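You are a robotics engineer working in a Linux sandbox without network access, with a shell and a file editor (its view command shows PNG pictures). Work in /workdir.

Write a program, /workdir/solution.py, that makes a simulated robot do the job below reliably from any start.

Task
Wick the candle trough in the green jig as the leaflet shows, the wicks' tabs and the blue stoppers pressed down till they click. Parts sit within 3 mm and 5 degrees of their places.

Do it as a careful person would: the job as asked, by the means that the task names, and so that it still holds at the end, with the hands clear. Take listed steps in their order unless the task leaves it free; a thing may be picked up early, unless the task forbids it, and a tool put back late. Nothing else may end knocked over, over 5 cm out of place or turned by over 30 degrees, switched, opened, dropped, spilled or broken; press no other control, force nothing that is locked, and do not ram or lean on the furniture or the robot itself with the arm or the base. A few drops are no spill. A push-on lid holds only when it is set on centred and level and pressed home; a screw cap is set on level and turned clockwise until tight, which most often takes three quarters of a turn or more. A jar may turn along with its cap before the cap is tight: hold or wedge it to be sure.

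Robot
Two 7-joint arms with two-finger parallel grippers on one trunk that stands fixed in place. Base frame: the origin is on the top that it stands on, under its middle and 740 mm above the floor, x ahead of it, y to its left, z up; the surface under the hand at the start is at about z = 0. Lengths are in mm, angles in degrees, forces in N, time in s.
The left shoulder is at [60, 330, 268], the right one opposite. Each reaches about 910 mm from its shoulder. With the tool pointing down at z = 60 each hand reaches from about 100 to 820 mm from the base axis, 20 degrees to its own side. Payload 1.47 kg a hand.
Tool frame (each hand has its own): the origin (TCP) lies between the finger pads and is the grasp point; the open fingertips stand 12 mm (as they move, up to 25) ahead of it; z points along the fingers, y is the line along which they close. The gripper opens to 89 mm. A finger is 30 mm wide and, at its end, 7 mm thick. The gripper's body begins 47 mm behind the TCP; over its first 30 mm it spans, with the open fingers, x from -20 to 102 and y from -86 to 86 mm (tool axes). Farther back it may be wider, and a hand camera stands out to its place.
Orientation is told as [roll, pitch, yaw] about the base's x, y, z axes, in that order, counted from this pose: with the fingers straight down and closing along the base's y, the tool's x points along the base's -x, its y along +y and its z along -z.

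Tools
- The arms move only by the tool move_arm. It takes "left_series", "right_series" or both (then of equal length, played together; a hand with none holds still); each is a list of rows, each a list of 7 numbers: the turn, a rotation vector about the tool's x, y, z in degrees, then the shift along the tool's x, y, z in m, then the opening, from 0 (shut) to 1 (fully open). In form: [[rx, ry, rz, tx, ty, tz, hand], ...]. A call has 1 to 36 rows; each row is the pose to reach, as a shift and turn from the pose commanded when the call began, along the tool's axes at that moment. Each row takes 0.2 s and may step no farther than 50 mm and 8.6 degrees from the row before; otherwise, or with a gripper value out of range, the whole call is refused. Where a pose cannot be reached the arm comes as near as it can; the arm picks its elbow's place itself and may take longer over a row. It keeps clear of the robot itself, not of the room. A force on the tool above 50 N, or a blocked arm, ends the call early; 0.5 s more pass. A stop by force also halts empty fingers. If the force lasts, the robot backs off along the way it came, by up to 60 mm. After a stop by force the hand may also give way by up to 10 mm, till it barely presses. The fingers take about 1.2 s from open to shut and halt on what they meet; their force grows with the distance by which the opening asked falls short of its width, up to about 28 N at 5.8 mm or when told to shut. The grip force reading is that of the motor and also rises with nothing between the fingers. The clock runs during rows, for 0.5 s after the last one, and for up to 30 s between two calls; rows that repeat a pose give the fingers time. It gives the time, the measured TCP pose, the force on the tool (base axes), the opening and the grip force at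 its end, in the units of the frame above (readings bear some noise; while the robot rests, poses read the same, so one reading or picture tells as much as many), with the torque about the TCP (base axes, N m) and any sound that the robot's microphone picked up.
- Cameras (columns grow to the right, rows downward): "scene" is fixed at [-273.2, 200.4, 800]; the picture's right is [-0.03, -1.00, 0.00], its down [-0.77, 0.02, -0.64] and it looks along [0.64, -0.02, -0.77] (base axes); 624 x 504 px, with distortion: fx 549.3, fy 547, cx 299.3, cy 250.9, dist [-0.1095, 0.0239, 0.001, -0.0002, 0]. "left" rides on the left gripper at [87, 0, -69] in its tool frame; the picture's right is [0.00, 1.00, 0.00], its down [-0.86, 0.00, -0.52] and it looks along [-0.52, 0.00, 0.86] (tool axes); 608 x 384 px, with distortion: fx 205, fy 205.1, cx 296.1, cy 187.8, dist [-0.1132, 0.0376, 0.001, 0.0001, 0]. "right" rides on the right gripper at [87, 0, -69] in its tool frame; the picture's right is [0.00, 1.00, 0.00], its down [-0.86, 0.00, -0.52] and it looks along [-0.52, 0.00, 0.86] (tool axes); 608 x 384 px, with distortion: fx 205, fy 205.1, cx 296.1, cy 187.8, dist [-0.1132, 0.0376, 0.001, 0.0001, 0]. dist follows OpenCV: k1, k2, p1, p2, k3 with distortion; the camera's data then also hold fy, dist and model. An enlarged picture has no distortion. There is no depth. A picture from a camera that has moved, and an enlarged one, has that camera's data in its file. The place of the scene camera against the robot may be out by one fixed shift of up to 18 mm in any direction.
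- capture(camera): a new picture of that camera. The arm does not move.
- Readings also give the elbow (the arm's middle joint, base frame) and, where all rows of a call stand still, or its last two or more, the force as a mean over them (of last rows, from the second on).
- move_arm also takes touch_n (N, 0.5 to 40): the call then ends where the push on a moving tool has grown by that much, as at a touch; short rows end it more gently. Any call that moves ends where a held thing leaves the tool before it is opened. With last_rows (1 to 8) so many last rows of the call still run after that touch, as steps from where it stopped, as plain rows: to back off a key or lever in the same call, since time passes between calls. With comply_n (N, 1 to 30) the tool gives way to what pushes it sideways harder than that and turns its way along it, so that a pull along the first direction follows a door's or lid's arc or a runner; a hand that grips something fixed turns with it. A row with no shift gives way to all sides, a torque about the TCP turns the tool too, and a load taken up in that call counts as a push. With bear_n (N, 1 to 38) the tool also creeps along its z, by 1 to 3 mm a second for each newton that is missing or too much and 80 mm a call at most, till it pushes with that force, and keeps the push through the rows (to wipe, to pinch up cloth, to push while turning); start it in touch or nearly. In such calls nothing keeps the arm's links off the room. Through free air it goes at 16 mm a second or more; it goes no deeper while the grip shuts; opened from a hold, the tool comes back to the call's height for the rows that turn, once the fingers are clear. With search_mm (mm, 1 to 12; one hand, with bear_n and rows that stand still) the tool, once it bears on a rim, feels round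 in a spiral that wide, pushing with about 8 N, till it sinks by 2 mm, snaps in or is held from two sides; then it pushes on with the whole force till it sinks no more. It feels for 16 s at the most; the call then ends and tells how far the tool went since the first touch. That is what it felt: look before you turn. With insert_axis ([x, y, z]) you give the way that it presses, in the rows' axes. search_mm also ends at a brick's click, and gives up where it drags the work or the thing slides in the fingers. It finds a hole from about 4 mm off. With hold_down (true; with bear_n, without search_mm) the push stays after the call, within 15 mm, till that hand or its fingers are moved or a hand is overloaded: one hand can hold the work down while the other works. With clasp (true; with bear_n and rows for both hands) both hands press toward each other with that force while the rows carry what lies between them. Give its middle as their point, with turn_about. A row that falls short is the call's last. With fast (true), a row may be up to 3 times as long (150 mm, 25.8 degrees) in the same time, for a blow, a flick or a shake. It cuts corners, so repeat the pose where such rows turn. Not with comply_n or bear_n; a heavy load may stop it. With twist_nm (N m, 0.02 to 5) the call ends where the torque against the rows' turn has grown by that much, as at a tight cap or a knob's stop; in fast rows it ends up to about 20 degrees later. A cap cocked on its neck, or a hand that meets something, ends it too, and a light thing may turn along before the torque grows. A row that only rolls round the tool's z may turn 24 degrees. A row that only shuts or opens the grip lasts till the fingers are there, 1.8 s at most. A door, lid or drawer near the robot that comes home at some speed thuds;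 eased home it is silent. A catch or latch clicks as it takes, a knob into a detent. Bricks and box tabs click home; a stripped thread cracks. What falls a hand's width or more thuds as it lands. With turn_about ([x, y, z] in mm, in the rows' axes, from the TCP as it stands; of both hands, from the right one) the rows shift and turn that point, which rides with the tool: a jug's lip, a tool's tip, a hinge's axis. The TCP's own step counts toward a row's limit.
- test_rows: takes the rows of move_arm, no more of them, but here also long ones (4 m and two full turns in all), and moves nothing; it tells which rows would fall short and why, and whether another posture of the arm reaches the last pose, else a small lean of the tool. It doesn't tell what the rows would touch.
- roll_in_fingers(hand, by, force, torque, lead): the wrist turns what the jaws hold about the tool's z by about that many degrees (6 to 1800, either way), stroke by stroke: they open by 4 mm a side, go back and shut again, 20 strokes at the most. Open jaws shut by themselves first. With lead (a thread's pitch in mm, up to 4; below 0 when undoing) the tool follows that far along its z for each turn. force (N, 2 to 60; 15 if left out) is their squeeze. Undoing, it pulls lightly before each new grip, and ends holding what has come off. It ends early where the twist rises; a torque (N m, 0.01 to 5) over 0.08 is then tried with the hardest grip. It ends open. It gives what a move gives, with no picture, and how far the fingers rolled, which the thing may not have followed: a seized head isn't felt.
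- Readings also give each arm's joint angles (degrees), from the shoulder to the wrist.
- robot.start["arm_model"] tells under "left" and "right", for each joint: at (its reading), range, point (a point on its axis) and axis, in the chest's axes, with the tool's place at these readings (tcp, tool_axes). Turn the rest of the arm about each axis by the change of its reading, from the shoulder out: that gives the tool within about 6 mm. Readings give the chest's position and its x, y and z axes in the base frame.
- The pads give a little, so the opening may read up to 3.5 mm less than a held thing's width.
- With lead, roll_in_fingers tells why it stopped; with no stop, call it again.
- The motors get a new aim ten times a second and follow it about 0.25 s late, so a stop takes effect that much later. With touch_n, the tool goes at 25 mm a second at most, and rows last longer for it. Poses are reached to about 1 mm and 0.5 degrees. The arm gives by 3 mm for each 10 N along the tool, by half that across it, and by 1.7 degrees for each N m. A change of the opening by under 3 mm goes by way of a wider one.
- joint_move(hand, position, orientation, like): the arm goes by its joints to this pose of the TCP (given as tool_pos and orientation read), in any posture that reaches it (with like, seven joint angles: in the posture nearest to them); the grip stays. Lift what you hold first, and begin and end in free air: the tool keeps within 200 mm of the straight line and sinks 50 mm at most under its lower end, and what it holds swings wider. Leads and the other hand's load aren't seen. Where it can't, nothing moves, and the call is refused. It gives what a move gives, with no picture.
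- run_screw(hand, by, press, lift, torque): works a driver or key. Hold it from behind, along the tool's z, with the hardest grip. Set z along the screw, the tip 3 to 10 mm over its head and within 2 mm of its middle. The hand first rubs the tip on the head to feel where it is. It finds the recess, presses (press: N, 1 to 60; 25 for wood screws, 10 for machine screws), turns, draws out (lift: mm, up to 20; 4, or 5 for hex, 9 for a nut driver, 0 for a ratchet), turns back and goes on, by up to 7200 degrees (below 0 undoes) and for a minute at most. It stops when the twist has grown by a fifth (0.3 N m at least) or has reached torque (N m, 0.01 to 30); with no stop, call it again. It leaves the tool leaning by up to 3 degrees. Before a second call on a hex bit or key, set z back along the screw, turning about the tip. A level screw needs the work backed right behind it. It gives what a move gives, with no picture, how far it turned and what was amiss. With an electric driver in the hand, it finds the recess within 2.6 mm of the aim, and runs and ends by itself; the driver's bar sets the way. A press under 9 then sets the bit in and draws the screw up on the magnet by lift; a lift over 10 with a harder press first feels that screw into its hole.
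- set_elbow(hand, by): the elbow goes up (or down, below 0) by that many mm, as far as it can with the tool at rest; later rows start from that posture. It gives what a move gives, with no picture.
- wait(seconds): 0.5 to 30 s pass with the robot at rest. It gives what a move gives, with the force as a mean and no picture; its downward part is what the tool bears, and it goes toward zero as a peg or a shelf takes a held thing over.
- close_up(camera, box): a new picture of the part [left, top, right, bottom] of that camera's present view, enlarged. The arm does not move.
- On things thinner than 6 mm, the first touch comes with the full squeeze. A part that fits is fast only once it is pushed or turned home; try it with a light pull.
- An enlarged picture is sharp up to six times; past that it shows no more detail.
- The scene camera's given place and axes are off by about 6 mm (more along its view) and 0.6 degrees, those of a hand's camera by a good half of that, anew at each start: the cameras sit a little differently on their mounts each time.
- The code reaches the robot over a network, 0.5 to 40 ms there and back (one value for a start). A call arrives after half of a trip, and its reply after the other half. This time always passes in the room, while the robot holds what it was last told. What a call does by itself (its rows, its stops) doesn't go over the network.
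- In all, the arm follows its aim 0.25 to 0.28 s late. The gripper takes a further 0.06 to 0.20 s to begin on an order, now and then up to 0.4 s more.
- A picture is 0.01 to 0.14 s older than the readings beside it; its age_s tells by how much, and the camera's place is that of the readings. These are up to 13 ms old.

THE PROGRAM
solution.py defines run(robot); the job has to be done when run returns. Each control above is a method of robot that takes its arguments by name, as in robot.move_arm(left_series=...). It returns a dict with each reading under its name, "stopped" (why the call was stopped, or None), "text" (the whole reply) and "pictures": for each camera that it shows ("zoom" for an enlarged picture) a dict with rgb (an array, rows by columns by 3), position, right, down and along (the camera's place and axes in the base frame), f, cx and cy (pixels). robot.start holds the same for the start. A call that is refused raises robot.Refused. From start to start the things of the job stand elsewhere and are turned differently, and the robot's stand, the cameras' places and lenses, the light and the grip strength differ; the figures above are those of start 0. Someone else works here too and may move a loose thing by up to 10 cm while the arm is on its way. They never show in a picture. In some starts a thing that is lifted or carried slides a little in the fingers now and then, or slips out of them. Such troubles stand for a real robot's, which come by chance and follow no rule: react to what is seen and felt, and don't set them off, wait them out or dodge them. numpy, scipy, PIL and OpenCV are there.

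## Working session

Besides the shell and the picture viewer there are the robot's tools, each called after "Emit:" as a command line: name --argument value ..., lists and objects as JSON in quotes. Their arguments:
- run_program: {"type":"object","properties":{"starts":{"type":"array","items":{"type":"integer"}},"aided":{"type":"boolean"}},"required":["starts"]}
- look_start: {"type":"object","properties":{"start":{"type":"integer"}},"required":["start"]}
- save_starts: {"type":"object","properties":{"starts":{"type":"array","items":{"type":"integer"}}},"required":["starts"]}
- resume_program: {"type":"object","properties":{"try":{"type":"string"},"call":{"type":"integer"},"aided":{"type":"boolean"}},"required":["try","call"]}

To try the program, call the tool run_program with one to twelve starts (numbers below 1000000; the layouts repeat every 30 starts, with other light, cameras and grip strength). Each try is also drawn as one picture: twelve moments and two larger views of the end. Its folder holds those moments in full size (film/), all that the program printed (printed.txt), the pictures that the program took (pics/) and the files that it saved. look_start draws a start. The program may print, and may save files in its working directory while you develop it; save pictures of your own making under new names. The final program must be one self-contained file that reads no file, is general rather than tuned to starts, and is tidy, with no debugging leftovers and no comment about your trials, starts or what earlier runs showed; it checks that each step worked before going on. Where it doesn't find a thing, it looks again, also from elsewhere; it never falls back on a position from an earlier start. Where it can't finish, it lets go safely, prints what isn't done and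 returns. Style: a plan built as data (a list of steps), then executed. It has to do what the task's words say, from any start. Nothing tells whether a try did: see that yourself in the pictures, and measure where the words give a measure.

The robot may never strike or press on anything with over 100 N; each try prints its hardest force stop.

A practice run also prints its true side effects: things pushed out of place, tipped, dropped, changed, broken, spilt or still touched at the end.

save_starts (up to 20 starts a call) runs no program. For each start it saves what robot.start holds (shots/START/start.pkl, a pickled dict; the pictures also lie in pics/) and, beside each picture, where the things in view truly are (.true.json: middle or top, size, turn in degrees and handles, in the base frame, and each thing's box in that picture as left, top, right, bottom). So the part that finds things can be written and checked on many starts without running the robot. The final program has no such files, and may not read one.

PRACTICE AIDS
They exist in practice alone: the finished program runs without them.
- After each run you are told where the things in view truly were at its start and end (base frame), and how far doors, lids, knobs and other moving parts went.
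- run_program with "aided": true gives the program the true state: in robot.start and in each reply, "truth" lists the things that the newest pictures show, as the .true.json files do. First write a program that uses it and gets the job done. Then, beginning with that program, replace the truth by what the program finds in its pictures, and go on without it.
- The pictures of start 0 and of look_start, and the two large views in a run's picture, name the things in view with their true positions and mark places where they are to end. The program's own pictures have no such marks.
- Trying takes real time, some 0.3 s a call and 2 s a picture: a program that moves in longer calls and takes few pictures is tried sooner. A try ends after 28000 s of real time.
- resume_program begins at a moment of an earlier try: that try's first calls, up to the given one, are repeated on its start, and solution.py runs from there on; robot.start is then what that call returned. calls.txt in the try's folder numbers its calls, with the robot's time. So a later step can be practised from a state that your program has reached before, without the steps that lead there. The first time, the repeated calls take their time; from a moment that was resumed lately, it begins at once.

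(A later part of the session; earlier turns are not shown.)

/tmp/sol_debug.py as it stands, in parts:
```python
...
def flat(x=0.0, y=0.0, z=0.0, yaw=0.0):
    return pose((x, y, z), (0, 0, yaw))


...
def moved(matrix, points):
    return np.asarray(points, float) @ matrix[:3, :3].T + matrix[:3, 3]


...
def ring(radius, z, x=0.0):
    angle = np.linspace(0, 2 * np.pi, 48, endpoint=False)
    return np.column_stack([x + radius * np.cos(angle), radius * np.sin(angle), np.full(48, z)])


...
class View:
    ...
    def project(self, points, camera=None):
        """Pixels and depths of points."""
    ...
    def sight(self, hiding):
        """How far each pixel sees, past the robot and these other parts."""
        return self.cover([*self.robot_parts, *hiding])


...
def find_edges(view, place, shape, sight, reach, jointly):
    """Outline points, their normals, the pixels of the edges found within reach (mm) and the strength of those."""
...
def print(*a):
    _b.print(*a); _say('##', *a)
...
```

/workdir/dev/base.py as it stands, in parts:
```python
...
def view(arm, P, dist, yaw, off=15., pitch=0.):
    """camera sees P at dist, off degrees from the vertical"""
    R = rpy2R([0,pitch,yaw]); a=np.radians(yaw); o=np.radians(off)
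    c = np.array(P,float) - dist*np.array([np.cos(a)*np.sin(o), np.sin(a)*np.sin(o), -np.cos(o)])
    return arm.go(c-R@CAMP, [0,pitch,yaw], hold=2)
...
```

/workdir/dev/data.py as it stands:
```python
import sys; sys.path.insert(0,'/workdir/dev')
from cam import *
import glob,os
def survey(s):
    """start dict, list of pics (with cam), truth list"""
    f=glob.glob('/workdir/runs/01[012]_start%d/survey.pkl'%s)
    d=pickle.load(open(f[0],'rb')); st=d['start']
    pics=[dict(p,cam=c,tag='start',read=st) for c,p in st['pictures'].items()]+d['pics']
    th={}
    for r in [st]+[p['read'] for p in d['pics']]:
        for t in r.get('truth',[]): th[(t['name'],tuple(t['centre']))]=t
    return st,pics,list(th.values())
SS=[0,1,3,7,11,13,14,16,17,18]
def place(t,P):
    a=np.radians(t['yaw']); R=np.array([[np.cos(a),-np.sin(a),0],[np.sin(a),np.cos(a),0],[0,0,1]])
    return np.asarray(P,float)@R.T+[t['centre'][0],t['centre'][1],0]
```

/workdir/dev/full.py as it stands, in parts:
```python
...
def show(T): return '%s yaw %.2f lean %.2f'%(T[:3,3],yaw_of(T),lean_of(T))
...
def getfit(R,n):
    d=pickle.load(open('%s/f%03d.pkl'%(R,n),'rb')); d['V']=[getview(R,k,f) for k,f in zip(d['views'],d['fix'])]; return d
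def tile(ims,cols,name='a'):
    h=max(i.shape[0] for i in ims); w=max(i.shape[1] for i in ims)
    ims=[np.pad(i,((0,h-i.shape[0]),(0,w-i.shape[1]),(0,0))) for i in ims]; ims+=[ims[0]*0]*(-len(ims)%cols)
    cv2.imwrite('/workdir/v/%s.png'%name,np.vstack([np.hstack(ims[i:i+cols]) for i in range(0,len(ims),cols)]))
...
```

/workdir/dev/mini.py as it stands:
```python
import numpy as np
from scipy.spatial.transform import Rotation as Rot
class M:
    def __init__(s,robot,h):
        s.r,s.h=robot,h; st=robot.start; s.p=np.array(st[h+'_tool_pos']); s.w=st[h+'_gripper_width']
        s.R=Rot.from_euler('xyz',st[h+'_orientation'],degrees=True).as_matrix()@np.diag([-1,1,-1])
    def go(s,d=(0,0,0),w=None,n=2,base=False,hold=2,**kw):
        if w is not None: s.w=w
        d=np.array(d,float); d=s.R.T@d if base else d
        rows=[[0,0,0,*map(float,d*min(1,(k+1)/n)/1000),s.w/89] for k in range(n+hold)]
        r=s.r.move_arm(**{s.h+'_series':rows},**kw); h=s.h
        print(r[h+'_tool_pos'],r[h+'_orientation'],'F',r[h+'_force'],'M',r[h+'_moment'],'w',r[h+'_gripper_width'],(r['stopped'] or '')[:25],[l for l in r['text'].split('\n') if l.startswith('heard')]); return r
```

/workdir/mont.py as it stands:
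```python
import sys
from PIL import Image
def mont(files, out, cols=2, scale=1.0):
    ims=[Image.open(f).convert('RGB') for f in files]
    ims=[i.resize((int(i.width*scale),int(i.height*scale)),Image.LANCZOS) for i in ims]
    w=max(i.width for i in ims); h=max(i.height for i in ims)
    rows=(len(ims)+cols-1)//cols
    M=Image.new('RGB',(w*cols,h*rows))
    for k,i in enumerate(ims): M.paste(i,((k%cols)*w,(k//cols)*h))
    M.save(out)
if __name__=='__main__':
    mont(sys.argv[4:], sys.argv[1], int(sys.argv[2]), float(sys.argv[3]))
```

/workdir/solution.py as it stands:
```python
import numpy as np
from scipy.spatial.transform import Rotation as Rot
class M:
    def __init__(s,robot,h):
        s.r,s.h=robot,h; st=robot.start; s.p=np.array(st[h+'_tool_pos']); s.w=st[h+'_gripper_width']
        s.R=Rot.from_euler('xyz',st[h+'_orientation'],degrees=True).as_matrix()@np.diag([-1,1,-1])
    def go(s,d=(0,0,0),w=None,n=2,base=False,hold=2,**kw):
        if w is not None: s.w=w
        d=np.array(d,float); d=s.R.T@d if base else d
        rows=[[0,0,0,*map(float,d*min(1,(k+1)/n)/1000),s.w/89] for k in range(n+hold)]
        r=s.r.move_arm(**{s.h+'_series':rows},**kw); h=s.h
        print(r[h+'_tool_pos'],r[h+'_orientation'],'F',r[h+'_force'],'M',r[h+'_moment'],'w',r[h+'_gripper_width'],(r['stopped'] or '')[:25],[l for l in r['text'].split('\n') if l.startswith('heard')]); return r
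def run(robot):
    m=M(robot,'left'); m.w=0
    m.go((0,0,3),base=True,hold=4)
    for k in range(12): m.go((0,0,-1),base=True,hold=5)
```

```bash
cd /workdir; cat dev/full.py; cat parts/p2_views.py; grep -n -B3 -A6 SLID runs/019_start5/log.txt | cut -c1-160
```

```text
import sys,time,pickle,glob,os
sys.path.insert(0,'/workdir/dev')
import data as _data
exec(''.join(open(f).read() for f in sorted(glob.glob('/workdir/parts/p*.py'))))
np.set_printoptions(suppress=True,precision=2,linewidth=190)
def show(T): return '%s yaw %.2f lean %.2f'%(T[:3,3],yaw_of(T),lean_of(T))
class Fake:
    Refused=KeyError
    def __init__(s,start): s.start=start
_C=pickle.load(open('/workdir/dev/coarse.pkl','rb'))
def mkcell(s):
    st,pics,T=_data.survey(s); B,half,out=_C[s]; get=lambda n:[o[2] for o in out if o[0]==n][0]
    cell=Cell(Fake(st)); cell.bench,cell.half=B,half
    def tr(n,z=0):
        c=[flat(*t['centre'][:2],z,t['yaw']) for t in T if t['name']==n]
        if c: return c[0]
        if n.endswith('holder'):
            P=np.array([t['centre'][:2] for t in T if t['name']==('trough wick' if n[0]=='w' else 'wick stopper')]); return min([o[2] for o in out if o[0]=='holder'],key=lambda H:norm(H[:2,3]-P.mean(0)))
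        return raised(get(n.split()[-1]),z)
    L=tr('leaflet'); L0=get('leaflet')
    if L[:3,1]@L0[:3,1]<0: L=L@flat(yaw=180)
    cell.things=[Thing('leaflet',L),Thing('jig',get('jig')),Thing('trough',tr('candle trough')),Thing('bar',tr('centring bar',12))]
    for name,h in(('wick',6),('stopper',14)):
        H=Thing(name+' holder',tr(name+' holder')); cell.things+=[H]+[Thing(name,H.place@flat(x,0,h),H) for x in SLOTS]
    fw=L[:3,1]; ax=np.argmax(abs(fw@B[:3,:2])); sg=np.sign(fw@B[:3,ax]); n=B[:3,ax]*sg; l=np.cross(UP,n)
    for d,h in((n,half[ax]),(l,half[1-ax])): cell.walls.append(solid(flat(*(B[:3,3]+d*(h+500))[:2],yaw=np.degrees(np.arctan2(d[1],d[0]))),(500,3000,3000)))
    return cell
def cam_of(p):
    M=np.eye(4); M[:3]=np.column_stack([p[k] for k in('right','down','along','position')]); return M
def getview(R,n,fix=None):
    pic,cast,f,parts=pickle.load(open('%s/v%03d.pkl'%(R,n),'rb')); e=Eye(); e.cast=cast; e.fix=f if fix is None else fix
    return View(dict(pic,rgb=cv2.imdecode(pic['rgb'],1)),e,pic['mount'] if 'mount' in pic else cam_of(pic),parts)
def getfit(R,n):
    d=pickle.load(open('%s/f%03d.pkl'%(R,n),'rb')); d['V']=[getview(R,k,f) for k,f in zip(d['views'],d['fix'])]; return d
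def tile(ims,cols,name='a'):
    h=max(i.shape[0] for i in ims); w=max(i.shape[1] for i in ims)
    ims=[np.pad(i,((0,h-i.shape[0]),(0,w-i.shape[1]),(0,0))) for i in ims]; ims+=[ims[0]*0]*(-len(ims)%cols)
    cv2.imwrite('/workdir/v/%s.png'%name,np.vstack([np.hstack(ims[i:i+cols]) for i in range(0,len(ims),cols)]))
def survey_views(s):
    st,pics,T=_data.survey(s); cell=Cell(Fake(st)); V=[]
    for tag in('up','pitch'):
        P={p['cam']:p for p in pics if p['tag']==tag}
        for h in cell.hands:
            h.tool=cam_of(P[h.side])@inv(h.mount); h.joints=h.chain.solve(h.tool[None],h.joints[None],30)[0][0]
        V+=[View(P[h.side],h.eye,cam_of(P[h.side]),h.robot_parts()) for h in cell.hands]
    for h in cell.hands: h.eye.tune(np.vstack([v.rgb for v in V if v.eye is h.eye]))
    for v in V: v.classify()
    return cell,V,T
def draw(view, shape, place, hiding=()):
    im = np.ascontiguousarray(np.clip(view.rgb, 0, 255).astype('u1')[:, :, ::-1])
    pts, nrm, found, st = find_edges(view, place, shape, view.sight(hiding), 0.6, False)
    if len(pts):
        px = view.project(moved(place, pts))[0]; e = abs(((px - found) * nrm).sum(1))
        for a, s, x in zip(px, st, e): cv2.circle(im, tuple((a * 16).astype(int).tolist()), 10, (0, 255, 0) if s > .2 and x < 1.5 else (0, 0, 255), -1, 16, 4)
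    return im
def refit(R,n,**kw):
    d=getfit(R,n); shape=kw.pop('shape',SHAPES[d['name']] if len(d['shape'])==len(SHAPES.get(d['name'],[])) else d['shape'])
    a=dict(play=d['play'],reach=d['reach'],hiding=d['hiding'],pivot=d['pivot']); a.update(kw); t0=time.time()
    P,q=fit(shape,d['guess'],d['V'],**a); ref=inv(d['pivot']@FINGERS_DOWN) if d['pivot'] is not None and d['pivot'][2,2]<0 else np.eye(4)
    print(n,d['name'],'q%.2f'%q,show(ref@P),'d',(ref@P-ref@d['guess'])[:3,3],'%.1fs'%(time.time()-t0))
    return draw(d['V'][0],shape,P,a['hiding'])


# ---------------------------------------------------------------- pictures

FAR = 3000.0
WOOD_CHROMA = np.array([0.35, -0.36])  # log(red / green), log(blue / green) of the bench top


class Eye:
    """What has been learnt about one hand's camera: its colour cast and how it sits."""

    def __init__(self):
        self.cast, self.fix, self.calibrated = np.zeros(2, "f4"), np.eye(4), False

    def tune(self, rgb):
        """Takes the colour cast from the bench top in a picture."""
        chroma, wood = chroma_of(rgb)[rgb.max(2) > 50], WOOD_CHROMA
        for _ in range(10):
            near = norm(chroma - wood, axis=1) < 0.2
            wood = chroma[near].mean(0) if near.any() else wood
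        self.cast = (wood - WOOD_CHROMA).astype("f4")


def chroma_of(rgb):
    level = np.log(rgb.astype("f4") + 6)
    return level[..., ::2] - level[..., 1:2]


class View:
    """One picture; mount is where its camera is said to be, robot_parts are convex parts that may be in the way."""

    def __init__(self, picture, eye, mount, robot_parts=()):
        self.eye, self.mount, self.robot_parts = eye, mount, robot_parts
        self.rgb = cv2.GaussianBlur(picture["rgb"].astype("f4"), (0, 0), 0.7)
        self.size = np.array(self.rgb.shape[1::-1])
        self.focal = np.array([picture["f"], picture.get("fy", picture["f"])])
        self.middle = np.array([picture["cx"], picture["cy"]]) - 0.5
        self.dist = picture.get("dist", np.zeros(5))
        self.classify()

    def classify(self):
        """Notes how much each pixel looks like each material, from 0 to 1."""
        u, v = np.moveaxis(chroma_of(self.rgb) - self.eye.cast, 2, 0)
        warm, level = ramp(u - v, 0.25, 0.45), self.rgb[..., 1]
        wood = warm * ramp(u + 0.65 * v, -0.02, 0.04) * ramp(-v, 0.1, 0.2)
        light = level / (np.median(level[wood > 0.5]) if (wood > 0.5).mean() > 0.02 else 110.0)
        self.colours = {
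            None: np.ones_like(u),
            "wood": wood,
            "tan": ramp(u - v, 0.2, 0.28) * ramp(-u - 0.65 * v, -0.02, 0.02) * ramp(u, 0.0, 0.05)
            * ramp(light, 0.7, 1.0),
            "green": ramp(-u, 0.05, 0.25) * ramp(-v, -0.02, 0.08),
            "purple": ramp(u, 0.0, 0.12) * ramp(v, 0.05, 0.25),
            "blue": ramp(-u, 0.02, 0.2) * ramp(v, 0.1, 0.3),
            "pale": ramp(-np.hypot(u, v), -0.22, -0.1) * ramp(light, 0.8, 1.2),
            "wall": ramp(-np.hypot(u, v), -0.22, -0.1) * ramp(v - u, -0.12, -0.06),
            "dark": ramp(-light, -0.9, -0.5),
        }

    @property
    def camera(self):
        return self.mount @ self.eye.fix

    def project(self, points, camera=None):
        """Pixels and depths of points."""
        local = moved(inv(self.camera if camera is None else camera), points)
        depth = local[..., 2]
        x, y = np.moveaxis(local[..., :2], -1, 0) / np.maximum(depth, 1.0)
        k1, k2, p1, p2, k3 = self.dist
        r2 = np.minimum(x * x + y * y, 3.5)
        gain = 1 + r2 * (k1 + r2 * (k2 + r2 * k3))
        bent = np.stack([x * gain + 2 * p1 * x * y + p2 * (r2 + 2 * x * x),
                         y * gain + 2 * p2 * x * y + p1 * (r2 + 2 * y * y)], -1)
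        return np.clip(bent * self.focal + self.middle, -3e4, 3e4), depth

    def cover(self, parts):
        """For each pixel, how near the nearest of these convex parts comes that takes it up; FAR if none does."""
        nearest = np.full(self.rgb.shape[:2], FAR, "f4")
        ranges = [norm(part - self.camera[:3, 3], axis=1).min() for part in parts]
        for index in np.argsort(ranges)[::-1]:
            pixels, depth = self.project(parts[index])
            if (depth > 5).sum() > 2:
                hull = cv2.convexHull((pixels[depth > 5] * 8).round().astype("i4"))
                cv2.fillConvexPoly(nearest, hull, float(ranges[index]), shift=3)
        return nearest

    def sight(self, hiding):
        """How far each pixel sees, past the robot and these other parts."""
        return self.cover([*self.robot_parts, *hiding])


def sample(image, pixels, beyond=0.0):
    """The image's values at an array (rows, columns, 2) of pixels."""
    return cv2.remap(image, pixels.astype("f4"), None, cv2.INTER_LINEAR, borderValue=(beyond,) * 3)
116- 156 139 joint l t183 [366.5, 241.9, 218.8] [   0    0 -135] F [1.3, 0.3, -0.9] w 2.4 q [  8 -30   7 146   4  64  57] dq 1   
117- 158   fit030 wick q0.84 [  0.43   0.01 -91.08] y-120.1 l0.5 d [0.34 0.36 0.12] 
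118- 158   fit031 wick q0.87 [ -1.    -0.02 -88.67] y-120.1 l1.7 d [-1.08  0.33  2.53] 
119: 158 ## SLID
120- 162 143 move_ l t189 [364.1, 238.4, 116.9] [   0    2 -135] F [0.1, 0.4, 0.0] w 2.4 n8 touch 3  
121- 164 144 move_ l t190 [364.3, 238.3, 115.9] [   0    2 -135] F [0.1, 0.0, 0.5] w 2.4 n2 touch 3  
122- 165 145 move_ l t191 [364.0, 238.0, 113.1] [   0    2 -135] F [0.0, 0.1, -0.4] w 2.4 n2 touch 3  
123- 165 146 move_ l t192 [364.0, 238.5, 112.2] [   0    2 -135] F [-1.1, 0.1, -0.1] w 2.4 n2 touch 3  
124- 167 147 move_ l t193 [363.9, 238.5, 109.0] [   0    2 -135] F [0.4, 0.3, 0.6] w 2.4 n4 touch 2.5  
125- 168 148 move_ l t194 [364.9, 238.8, 108.1] [   0    2 -135] F [-0.4, 2.0, 3.4] w 2.4 n2   heard: snap
```

```bash
cd /workdir; cat > /tmp/t1.py <<'E'
exec(open('/workdir/dev/full.py').read())
R='runs/019_start5'
for n in (36,37,38,44):
    d=getfit(R,n)
    P,q=fit(SHAPES['bar'][:1],d['place'],d['V'],FLAT,3); print(n,'outline',show(P),q)
    for x in (-54,0,54):
        H,q=fit([("-pale",[ring(4.3,7.5)],[])],P@flat(x),d['V'],(3,3,0,0,0,0),2.5)
        print('   hole',(inv(P)@H)[:3,3],round(q,2))
# crops
ims=[]
for n,x in((38,54),(38,0),(38,-54),(39,54),(39,0),(39,-54)):
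    d=getfit(R,n); v=d['V'][0]; p=v.project(moved(d['place'],[[x,0,8]]))[0][0]
    im=np.clip(v.rgb,0,255).astype('u1')[:,:,::-1]
    c=cv2.getRectSubPix(np.ascontiguousarray(im),(50,50),tuple(map(float,p))); c=cv2.resize(c,None,fx=8,fy=8,interpolation=cv2.INTER_CUBIC)
    for r,z in((4,8),):
        for a in v.project(moved(d['place'],ring(r,z,x)))[0]: cv2.circle(c,tuple(((a-p+25)*8).astype(int).tolist()),1,(0,255,0),-1)
    ims.append(c)
tile(ims,3)
E
python /tmp/t1.py
```

```text
36 outline [354.32 448.25  12.  ] yaw 43.64 lean 0.00 1.0
   hole [-54.   0.   0.] 0.0
   hole [-0.19  0.44  0.  ] 1.0
   hole [54.81  0.38  0.  ] 1.0
37 outline [353.77 447.94  12.  ] yaw 43.62 lean 0.00 1.0
   hole [-54.6    0.46   0.  ] 1.0
   hole [0.16 0.22 0.  ] 1.0
   hole [55.15  0.5   0.  ] 1.0
38 outline [353.54 447.92  12.  ] yaw 43.63 lean 0.00 1.0
   hole [-54.92   0.54   0.  ] 1.0
   hole [-0.09  0.18  0.  ] 1.0
   hole [55.38  0.56  0.  ] 1.0
44 outline [327.2  202.76  58.74] yaw 44.82 lean 0.39 1.0
   hole [-54.52   0.05   0.  ] 1.0
   hole [0.18 0.22 0.  ] 1.0
   hole [54.68  0.01  0.  ] 0.89
```

View /workdir/v/a.png

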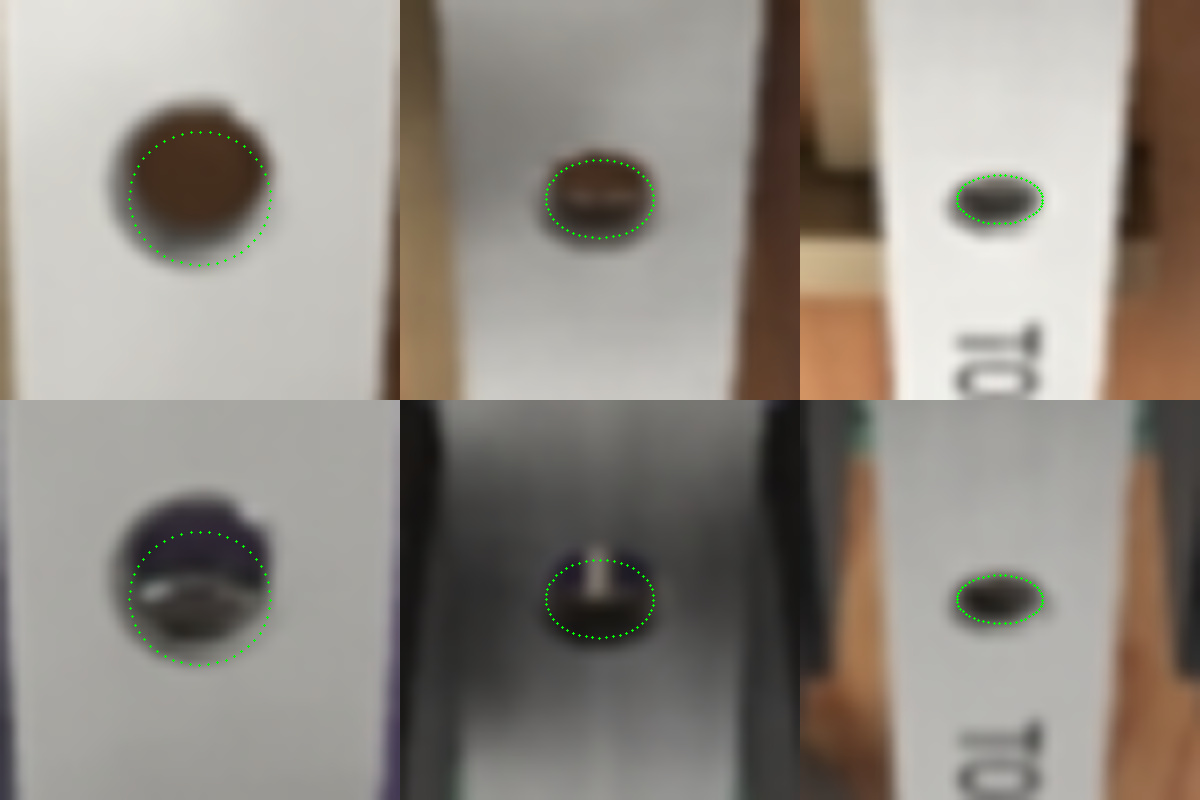

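```bash
cd /workdir; cat dev/mini.py > solution.py; cat >> solution.py <<'E'
import cv2
def run(robot):
    m=M(robot,'right'); m.w=0
    m.go((0,0,150),base=True,n=6)
    for tilt in ([0,110,0],[0,100,20],[100,0,-60],[-100,0,90]):
        for roll in (0,90,180,270):
            R=Rot.from_euler('xyz',tilt,degrees=True)*Rot.from_euler('z',roll,degrees=True)
            try: r=robot.joint_move(hand='right',position=[330,100,480],orientation=R.as_euler('xyz',degrees=True).tolist())
            except robot.Refused as e: print('refused'); continue
            p=robot.capture(camera='scene')['pictures']['scene']
            P=np.array(r['right_tool_pos'])+R.apply([0,0,-30])-p['position']; u=p['cx']+p['f']*(P@p['right'])/(P@p['along']); v=p['cy']+p['f']*(P@p['down'])/(P@p['along'])
            print(u,v)
            u=np.clip(u,52,570); v=np.clip(v,42,460)
            z=robot.close_up(camera='scene',box=[int(u-52),int(v-42),int(u+52),int(v+42)])['pictures']['zoom']
            cv2.imwrite('under.png',np.hstack([z['rgb'],p['rgb']])[:,:,::-1]); return
E
```

```text
(no output)
```

Emit:
resume_program --try "runs/019_start5" --call 290 --aided true

```text
start 5: the program crashed; ended at 363 s after 15 calls; force stops 0; side effects: wk stopper1 is still touched; picture: runs/022_start5/film.png
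truly, at the start (base frame, mm): candle trough middle [606.0, 388.0, 23.0], turned -150.0 degrees; centring bar middle [354.0, 448.0, 16.0], turned -136.0 degrees; trough wick middle [255.0, 25.0, 51.0], turned -124.0 degrees; wick stopper middle [148.0, 216.0, 18.0], turned -112.0 degrees; trough wick middle [231.0, -12.0, 51.0], turned -124.0 degrees; wick stopper middle [130.0, 175.0, 18.0], turned -112.0 degrees; trough wick middle [206.0, -50.0, 51.0], turned -124.0 degrees; wick stopper middle [112.0, 134.0, 18.0], turned -112.0 degrees; leaflet middle [610.0, 29.0, 133.0], turned -132.0 degrees; bar rest middle [345.0, 458.0, 6.0], turned -136.0 degrees; wick holder middle [231.0, -12.0, 7.0], turned -124.0 degrees; stopper holder middle [130.0, 175.0, 7.0], turned -114.0 degrees
truly, at the end (base frame, mm): candle trough middle [327.0, 202.0, 35.0], turned -135.0 degrees; centring bar middle [328.0, 203.0, 62.0], turned -135.0 degrees; trough wick middle [366.0, 241.0, 62.0], turned -75.0 degrees; wick stopper middle [149.0, 216.0, 18.0], turned -112.0 degrees; trough wick middle [327.0, 202.0, 62.0], turned -75.0 degrees; wick stopper middle [349.0, 111.0, 484.0], turned -62.0 degrees; trough wick middle [288.0, 164.0, 64.0], turned -108.0 degrees; wick stopper middle [288.0, 165.0, 71.0], turned -87.0 degrees
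[327.7, 200.2, 292.1] [0.1, 0.1, 105.0] F [-0.2, -0.1, 0.1] M [0.01, 0.03, 0.02] w 13.9  []
refused
refused
refused
refused
refused
refused
refused
refused
refused
refused
refused
403.21948785230126 61.98386704945369
Traceback (most recent call last):
  File "solution.py", line 27, in run
    cv2.imwrite('under.png',np.hstack([z['rgb'],p['rgb']])[:,:,::-1]); return
                            ~~~~~~~~~^^^^^^^^^^^^^^^^^^^^^
ValueError: all the input array dimensions except for the concatenation axis must match exactly, but along dimension 0, the array at index 0 has size 503 and the array at index 1 has size 504
```

```bash
cd /workdir; ls runs/022_start5/pics | tail; python mont.py v/a.png 2 1.2 $(ls runs/022_start5/pics/*.png | tail -2)
```

```text
343_scene.json
343_scene.png
344_zoom.json
344_zoom.png
```

View /workdir/v/a.png

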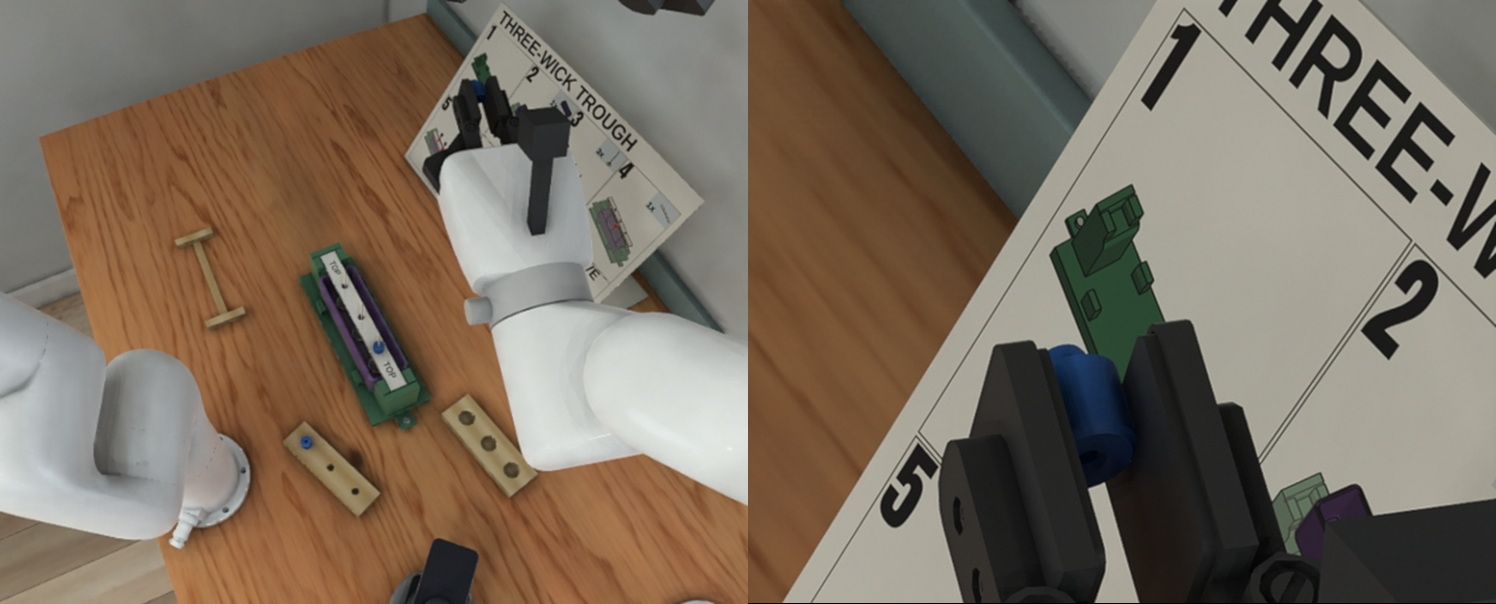

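```bash
cd /workdir; cat > dev/drop.py <<'E'
def run(robot):
    m=M(robot,'right'); m.w=0
    tgt=np.array([327.57+DX,200.19+DY]); p=m.p
    for k in range(8):
        e=tgt-p[:2]
        if np.linalg.norm(e)<0.3: break
        p=np.array(m.go((*(e*0.7),0),base=True,n=1,hold=0)['right_tool_pos'])
    m.go((0,0,139.64-DEPTH-p[2]),base=True,n=6,hold=3)
    m.go(w=OPEN,n=1,hold=3)
    robot.close_up(camera='right',box=[240,120,360,260])
E
mk(){ (cat dev/mini.py; echo "DX,DY,DEPTH,OPEN=$1"; cat dev/drop.py) > solution.py; }; mk 0,0,2,19
```

```text
(no output)
```

Emit:
resume_program --try "runs/019_start5" --call 290

```text
start 5: the program ran to its end; ended at 364 s after 7 calls; force stops 0; side effects: none; picture: runs/023_start5/film.png
truly, at the start (base frame, mm): candle trough middle [606.0, 388.0, 23.0], turned -150.0 degrees; centring bar middle [354.0, 448.0, 16.0], turned -136.0 degrees; trough wick middle [255.0, 25.0, 51.0], turned -124.0 degrees; wick stopper middle [148.0, 216.0, 18.0], turned -112.0 degrees; trough wick middle [231.0, -12.0, 51.0], turned -124.0 degrees; wick stopper middle [130.0, 175.0, 18.0], turned -112.0 degrees; trough wick middle [206.0, -50.0, 51.0], turned -124.0 degrees; wick stopper middle [112.0, 134.0, 18.0], turned -112.0 degrees; leaflet middle [610.0, 29.0, 133.0], turned -132.0 degrees; bar rest middle [345.0, 458.0, 6.0], turned -136.0 degrees; wick holder middle [231.0, -12.0, 7.0], turned -124.0 degrees; stopper holder middle [130.0, 175.0, 7.0], turned -114.0 degrees
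truly, at the end (base frame, mm): candle trough middle [327.0, 202.0, 35.0], turned -135.0 degrees; centring bar middle [328.0, 203.0, 62.0], turned -135.0 degrees; trough wick middle [366.0, 241.0, 62.0], turned -75.0 degrees; wick stopper middle [149.0, 216.0, 18.0], turned -112.0 degrees; trough wick middle [327.0, 202.0, 62.0], turned -75.0 degrees; wick stopper middle [327.0, 203.0, 74.0], turned -146.0 degrees; trough wick middle [288.0, 164.0, 64.0], turned -108.0 degrees; wick stopper middle [288.0, 165.0, 71.0], turned -87.0 degrees; stopper holder middle [130.0, 175.0, 7.0], turned -114.0 degrees; wick holder middle [230.0, -12.0, 7.0], turned -124.0 degrees; bar rest middle [345.0, 458.0, 6.0], turned -136.0 degrees; leaflet middle [610.0, 29.0, 133.0], turned -132.0 degrees
[327.4, 199.9, 142.1] [0.1, 0.1, 105.0] F [0.0, 0.4, 0.6] M [0.01, 0.02, 0.03] w 13.9  []
[328.5, 200.4, 141.9] [0.1, 0.1, 105.0] F [0.3, 0.2, -0.4] M [0.01, -0.01, -0.04] w 13.9  []
[327.1, 200.8, 141.8] [0.1, 0.1, 105.0] F [0.2, -0.3, 1.0] M [-0.04, 0.0, 0.02] w 13.9  []
[327.5, 199.9, 141.8] [0.1, 0.1, 105.0] F [0.7, 0.4, 1.0] M [-0.01, 0.01, 0.01] w 13.9  []
[327.5, 199.8, 137.8] [0.1, 0.0, 105.0] F [1.0, 0.5, 0.7] M [0.03, 0.04, 0.03] w 13.9  []
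[327.6, 199.7, 137.5] [0.1, 0.3, 105.0] F [0.5, 0.2, 0.8] M [-0.02, -0.03, 0.0] w 18.7  []
```

```bash
cd /workdir; mk(){ (cat dev/mini.py; echo "DX,DY,DEPTH,OPEN=$1"; cat dev/drop.py) > solution.py; }; mk 1.2,0,2,19
```

```text
(no output)
```

Emit:
resume_program --try "runs/019_start5" --call 290

```text
start 5: the program ran to its end; ended at 363 s after 5 calls; force stops 0; side effects: none; picture: runs/024_start5/film.png
truly, at the start (base frame, mm): candle trough middle [606.0, 388.0, 23.0], turned -150.0 degrees; centring bar middle [354.0, 448.0, 16.0], turned -136.0 degrees; trough wick middle [255.0, 25.0, 51.0], turned -124.0 degrees; wick stopper middle [148.0, 216.0, 18.0], turned -112.0 degrees; trough wick middle [231.0, -12.0, 51.0], turned -124.0 degrees; wick stopper middle [130.0, 175.0, 18.0], turned -112.0 degrees; trough wick middle [206.0, -50.0, 51.0], turned -124.0 degrees; wick stopper middle [112.0, 134.0, 18.0], turned -112.0 degrees; leaflet middle [610.0, 29.0, 133.0], turned -132.0 degrees; bar rest middle [345.0, 458.0, 6.0], turned -136.0 degrees; wick holder middle [231.0, -12.0, 7.0], turned -124.0 degrees; stopper holder middle [130.0, 175.0, 7.0], turned -114.0 degrees
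truly, at the end (base frame, mm): candle trough middle [327.0, 202.0, 35.0], turned -135.0 degrees; centring bar middle [328.0, 203.0, 62.0], turned -135.0 degrees; trough wick middle [366.0, 241.0, 62.0], turned -75.0 degrees; wick stopper middle [149.0, 216.0, 18.0], turned -112.0 degrees; trough wick middle [327.0, 202.0, 62.0], turned -75.0 degrees; wick stopper middle [328.0, 201.0, 109.0], turned -138.0 degrees; trough wick middle [288.0, 164.0, 64.0], turned -108.0 degrees; wick stopper middle [288.0, 165.0, 71.0], turned -87.0 degrees; stopper holder middle [130.0, 175.0, 7.0], turned -114.0 degrees; wick holder middle [230.0, -12.0, 7.0], turned -124.0 degrees; bar rest middle [345.0, 458.0, 6.0], turned -136.0 degrees; leaflet middle [610.0, 29.0, 133.0], turned -132.0 degrees
[328.5, 200.4, 141.1] [0.2, 0.1, 105.0] F [0.2, 0.4, 0.8] M [-0.01, -0.01, 0.0] w 13.9  []
[328.5, 200.3, 142.0] [0.1, 0.1, 105.0] F [0.0, 0.1, -0.6] M [-0.03, 0.0, 0.0] w 13.9  []
[328.8, 199.5, 137.0] [0.2, 0.1, 104.9] F [0.5, -0.8, 0.0] M [0.0, 0.01, 0.03] w 13.9  ['heard: pop']
[328.6, 199.8, 137.2] [0.2, 0.1, 105.0] F [-0.5, -0.5, 0.6] M [-0.02, 0.01, 0.04] w 18.8  []
```

```bash
cd /workdir; cat >> dev/full.py <<'E'
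def crop(view,shape,place,centre,half=60,k=4,hiding=()):
    im=np.ascontiguousarray(np.clip(view.rgb*1.3,0,255).astype('u1')[:,:,::-1]); p=view.project(np.array([centre],float))[0][0]
    c=cv2.resize(cv2.getRectSubPix(im,(2*half+1,2*half+1),tuple(map(float,p))),None,fx=k,fy=k,interpolation=cv2.INTER_CUBIC)
    pts,nrm,found,st=find_edges(view,place,shape,view.sight(hiding),0.6,False)
    if len(pts):
        for a in view.project(moved(place,pts))[0]: cv2.circle(c,tuple((((a-p+half+.5)*k-.5)*16).astype(int).tolist()),14,(0,255,0),-1,16,4)
    return c
E
cat > /tmp/t1.py <<'E'
exec(open('/workdir/dev/full.py').read())
R='runs/019_start5'; ims=[]
for n,k,h in ((63,3,90),(64,3,90),(66,12,22),(75,3,90),(76,3,90),(78,12,22)):
    d=getfit(R,n); v=d['V'][0]; print(n,v.focal,v.middle,v.size,show(d['place']))
    ims.append(crop(v,d['shape'],d['place'],d['place'][:3,3]+(6*UP if h>50 else 0),h,k,d['hiding']))
tile(ims,3)
E
python /tmp/t1.py; grep CAL runs/01[2-9]*/log.txt
```

```text
63 [465.4 465.4] [293.6 142.1] [608 384] [130.1  175.12  14.  ] yaw 65.40 lean 0.00
64 [972. 972.] [330.8 -15.6] [608 384] [325.86 202.67 128.66] yaw 44.80 lean 0.23
66 [972. 972.] [330.8 -15.6] [608 384] [327.62 200.91 107.5 ] yaw 44.71 lean 0.00
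75 [437.7 437.7] [135.2 107.8] [608 384] [148.64 216.41  14.  ] yaw 65.43 lean 0.00
76 [1083.9 1083.9] [331.4 -23. ] [608 384] [364.99 240.55 128.02] yaw 44.63 lean 0.33
78 [1083.9 1083.9] [331.4 -23. ] [608 384] [366.79 240.24 107.5 ] yaw 44.71 lean 0.00
runs/012_start5/log.txt:  48   fit001 jig q0.94 [326.83 203.35   0.  ] y44.8 l0.0 d [-1.17 -4.65  0.  ] CAL [-0.54 -0.77 -0.14] [-0.44 -0.12 -0.02]
runs/013_start5/log.txt:  62   fit001 jig q0.96 [327.33 202.93   0.  ] y44.8 l0.0 d [-0.67 -1.07  0.  ] CAL [-1.32  0.25  0.34] [-0.44 -0.09 -0.  ]
runs/014_start5/log.txt:  56   fit001 jig q0.97 [327.4  202.82   0.  ] y44.7 l0.0 d [-0.6  -1.18  0.  ] CAL [-1.09 -0.3   0.25] [-0.53 -0.16  0.09]
runs/014_start5/log.txt: 324   fit050 jig q0.94 [327.47 202.87   0.  ] y44.7 l0.0 d [0.07 0.05 0.  ] CAL [ 2.27 -0.17  5.51] [0.01 0.12 0.06]
runs/019_start3/log.txt:  42   fit001 jig q0.96 [327.32 202.96   0.  ] y44.8 l0.0 d [-0.68  2.96  0.  ] CAL [ 1.7   0.85 -2.14] [0.05 0.08 0.06]
runs/019_start5/log.txt:  47   fit001 jig q0.97 [327.29 202.85   0.  ] y44.8 l0.0 d [-0.71 -5.15  0.  ] CAL [-0.88  0.49  0.09] [-0.36 -0.17 -0.07]
runs/019_start5/log.txt: 294   fit057 jig q0.94 [327.38 202.78   0.  ] y44.7 l0.0 d [ 0.09 -0.06  0.  ] CAL [ 3.22 -0.02  5.34] [ 0.   -0.04  0.01]
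```

View /workdir/v/a.png

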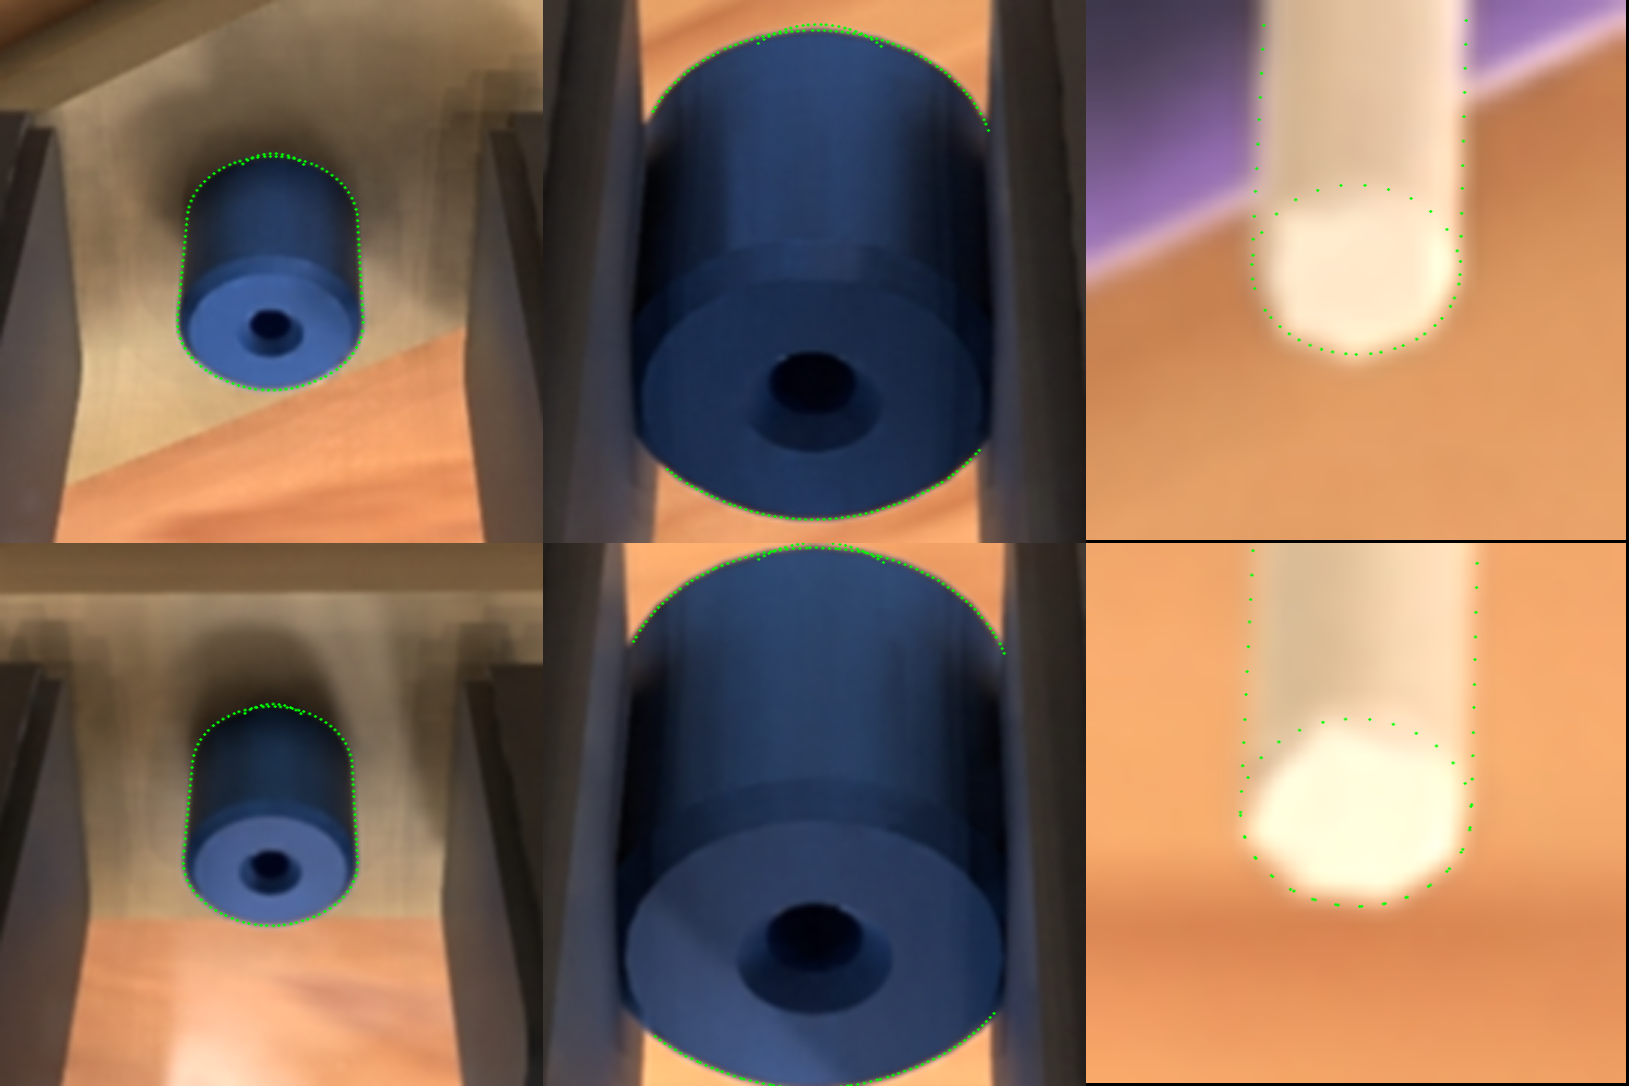

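```bash
cd /workdir; cat dev/mini.py > solution.py; cat >> solution.py <<'E'
import io,contextlib
def run(robot):
    m=M(robot,'right'); m.w=0; P=[m.p]
    def go(*a,**k):
        with contextlib.redirect_stdout(io.StringIO()): r=m.go(*a,base=True,**k)
        P[0]=np.array(r['right_tool_pos']); return r
    go((0.4,0.5,0)); go((0,0,-4),n=6); go(w=19,n=1,hold=3); go((0,0,30),n=3); go(w=0,n=1)
    def probe(name,x,y,z):
        go((0,0,170-P[0][2]),n=6); go(np.r_[x,y,170]-P[0],n=8); go((0,0,z+24.3+4-P[0][2]),n=8); out=[]
        for k in range(12):
            r=go((0,0,-0.8),n=1,hold=3); out.append((float(P[0][2]),r['right_force'][2]))
            if r['right_force'][2]>6: break
        print(name,P[0],r['right_orientation'],r['right_gripper_width'],out[-5:],[l for l in r['text'].split('\n') if l.startswith('heard')])
    probe('tip3',366.2,240.8,107.5); probe('bar',346.5,221.5,66); probe('stopper',148.6,216.4,27); probe('holder',139,196,14); probe('table',215,215,0); probe('post',327.3-120*.711,202.85-120*.703,68)
    go((0,0,60),n=6)
E
```

```text
(no output)
```

Emit:
resume_program --try "runs/019_start5" --call 290

```text
start 5: the program ran to its end; ended at 493 s after 87 calls; force stops 0; side effects: none; picture: runs/025_start5/film.png
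truly, at the start (base frame, mm): candle trough middle [606.0, 388.0, 23.0], turned -150.0 degrees; centring bar middle [354.0, 448.0, 16.0], turned -136.0 degrees; trough wick middle [255.0, 25.0, 51.0], turned -124.0 degrees; wick stopper middle [148.0, 216.0, 18.0], turned -112.0 degrees; trough wick middle [231.0, -12.0, 51.0], turned -124.0 degrees; wick stopper middle [130.0, 175.0, 18.0], turned -112.0 degrees; trough wick middle [206.0, -50.0, 51.0], turned -124.0 degrees; wick stopper middle [112.0, 134.0, 18.0], turned -112.0 degrees; leaflet middle [610.0, 29.0, 133.0], turned -132.0 degrees; bar rest middle [345.0, 458.0, 6.0], turned -136.0 degrees; wick holder middle [231.0, -12.0, 7.0], turned -124.0 degrees; stopper holder middle [130.0, 175.0, 7.0], turned -114.0 degrees
truly, at the end (base frame, mm): candle trough middle [327.0, 202.0, 35.0], turned -135.0 degrees; centring bar middle [327.0, 203.0, 62.0], turned -135.0 degrees; trough wick middle [366.0, 241.0, 62.0], turned -75.0 degrees; wick stopper middle [149.0, 218.0, 18.0], turned -112.0 degrees; trough wick middle [327.0, 202.0, 62.0], turned -75.0 degrees; wick stopper middle [327.0, 203.0, 71.0], turned -146.0 degrees; trough wick middle [288.0, 164.0, 64.0], turned -108.0 degrees; wick stopper middle [288.0, 164.0, 71.0], turned -87.0 degrees; stopper holder middle [130.0, 177.0, 7.0], turned -114.0 degrees; wick holder middle [230.0, -12.0, 7.0], turned -124.0 degrees; leaflet middle [610.0, 29.0, 133.0], turned -132.0 degrees; bar rest middle [345.0, 458.0, 6.0], turned -136.0 degrees
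tip3 [367.2 241.9 131.1] [0.0, 0.2, 104.9] 0.2 [(131.4, 1.8), (131.2, 3.5), (131.2, 5.2), (131.1, 5.9), (131.1, 6.8)] []
bar [346.5 222.   90.3] [0.0, 0.1, 105.0] 0.2 [(90.3, 1.8), (90.3, 2.4), (90.3, 2.9), (90.3, 5.4), (90.3, 6.2)] []
stopper [148.7 217.2  51.4] [0.0, 0.2, 105.0] 0.2 [(51.4, -0.3), (51.3, 3.4), (51.3, 4.4), (51.5, 5.8), (51.4, 7.1)] []
holder [139.9 196.3  38.5] [0.1, 0.2, 105.0] 0.2 [(38.6, 0.1), (38.4, 2.5), (38.3, 3.8), (38.3, 4.3), (38.5, 7.2)] []
table [215.5 215.2  24.3] [0.1, 0.2, 105.0] 0.2 [(24.6, 0.1), (24.3, 2.5), (24.3, 5.3), (24.3, 4.8), (24.3, 6.4)] []
post [242.  119.3  92.4] [0.0, 0.1, 104.9] 0.2 [(92.4, 5.3), (92.4, 4.8), (92.4, 4.5), (92.4, 5.7), (92.4, 9.1)] []
```

```bash
cd /workdir; python mont.py v/a.png 2 1.2 $(ls runs/023_start5/pics/*.png | tail -1) $(ls runs/024_start5/pics/*.png | tail -1)
```

```text
(no output)
```

View /workdir/v/a.png

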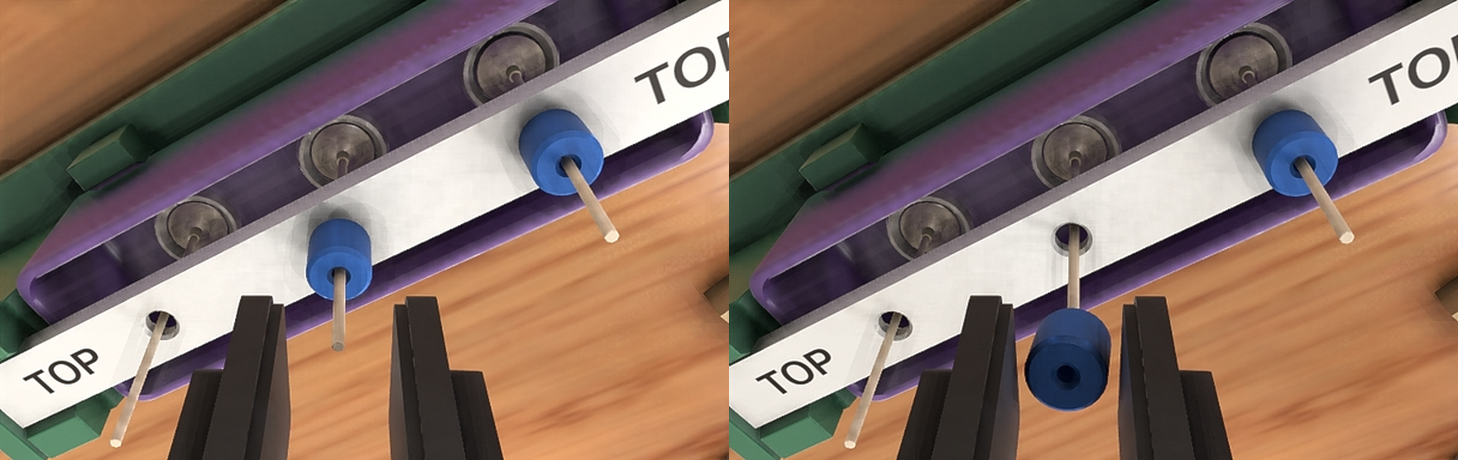

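```bash
cd /workdir; cat dev/mini.py > solution.py; cat >> solution.py <<'E'
def run(robot):
    m=M(robot,'right'); m.w=0
    m.go((0,0,200),base=True,n=6)
    def put(h,pos,tilt):
        for roll in (0,90,180,270):
            R=Rot.from_euler('xyz',tilt,degrees=True)*Rot.from_euler('z',roll,degrees=True)
            try: return robot.joint_move(hand=h,position=pos,orientation=R.as_euler('xyz',degrees=True).tolist())
            except robot.Refused as e: print('refused',h)
    r=put('right',[400,0,500],[90,0,0])
    S=np.array(r['right_tool_pos'])+[0,30,0]
    for pos,tilt in (([400,200,500],[-90,0,0]),([400,140,500],[-90,0,0]),([400,110,560],[-70,0,0])):
        put('left',pos,tilt); robot.wait(seconds=.5)
        p=robot.capture(camera='left')['pictures']['left']
        P=S-p['position']; u=p['cx']+p['f']*(P@p['right'])/(P@p['along']); v=p['cy']+p['f']*(P@p['down'])/(P@p['along'])
        u=np.clip(u,52,550); v=np.clip(v,33,350); print(u,v,P)
        robot.close_up(camera='left',box=[int(u-51),int(v-32),int(u+51),int(v+32)])
E
```

```text
(no output)
```

Emit:
resume_program --try "runs/019_start5" --call 290

```text
start 5: the program ran to its end; ended at 377 s after 14 calls; force stops 0; side effects: wk stopper1 is still touched; picture: runs/026_start5/film.png
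truly, at the start (base frame, mm): candle trough middle [606.0, 388.0, 23.0], turned -150.0 degrees; centring bar middle [354.0, 448.0, 16.0], turned -136.0 degrees; trough wick middle [255.0, 25.0, 51.0], turned -124.0 degrees; wick stopper middle [148.0, 216.0, 18.0], turned -112.0 degrees; trough wick middle [231.0, -12.0, 51.0], turned -124.0 degrees; wick stopper middle [130.0, 175.0, 18.0], turned -112.0 degrees; trough wick middle [206.0, -50.0, 51.0], turned -124.0 degrees; wick stopper middle [112.0, 134.0, 18.0], turned -112.0 degrees; leaflet middle [610.0, 29.0, 133.0], turned -132.0 degrees; bar rest middle [345.0, 458.0, 6.0], turned -136.0 degrees; wick holder middle [231.0, -12.0, 7.0], turned -124.0 degrees; stopper holder middle [130.0, 175.0, 7.0], turned -114.0 degrees
truly, at the end (base frame, mm): candle trough middle [327.0, 202.0, 35.0], turned -135.0 degrees; centring bar middle [328.0, 203.0, 62.0], turned -135.0 degrees; trough wick middle [366.0, 241.0, 62.0], turned -75.0 degrees; wick stopper middle [149.0, 216.0, 18.0], turned -112.0 degrees; trough wick middle [327.0, 202.0, 62.0], turned -75.0 degrees; wick stopper middle [401.0, 23.0, 500.0], turned -180.0 degrees; trough wick middle [288.0, 164.0, 64.0], turned -108.0 degrees; wick stopper middle [288.0, 165.0, 71.0], turned -87.0 degrees
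[327.6, 200.6, 342.3] [0.1, 0.1, 105.0] F [-0.2, -0.1, 0.1] M [0.01, 0.03, 0.02] w 13.9  []
295.60237885580324 147.7037630235967 [  87.  -239.3    0.6]
296.6869434327109 169.10353859059126 [  86.9 -179.4   -0.5]
329.2189331540734 176.51580479479094 [  87.3 -145.2  -85. ]
```

```bash
cd /workdir; python mont.py v/a.png 3 0.9 $(ls runs/026_start5/pics/*_left.png) $(ls runs/026_start5/pics/*zoom.png)
```

```text
(no output)
```

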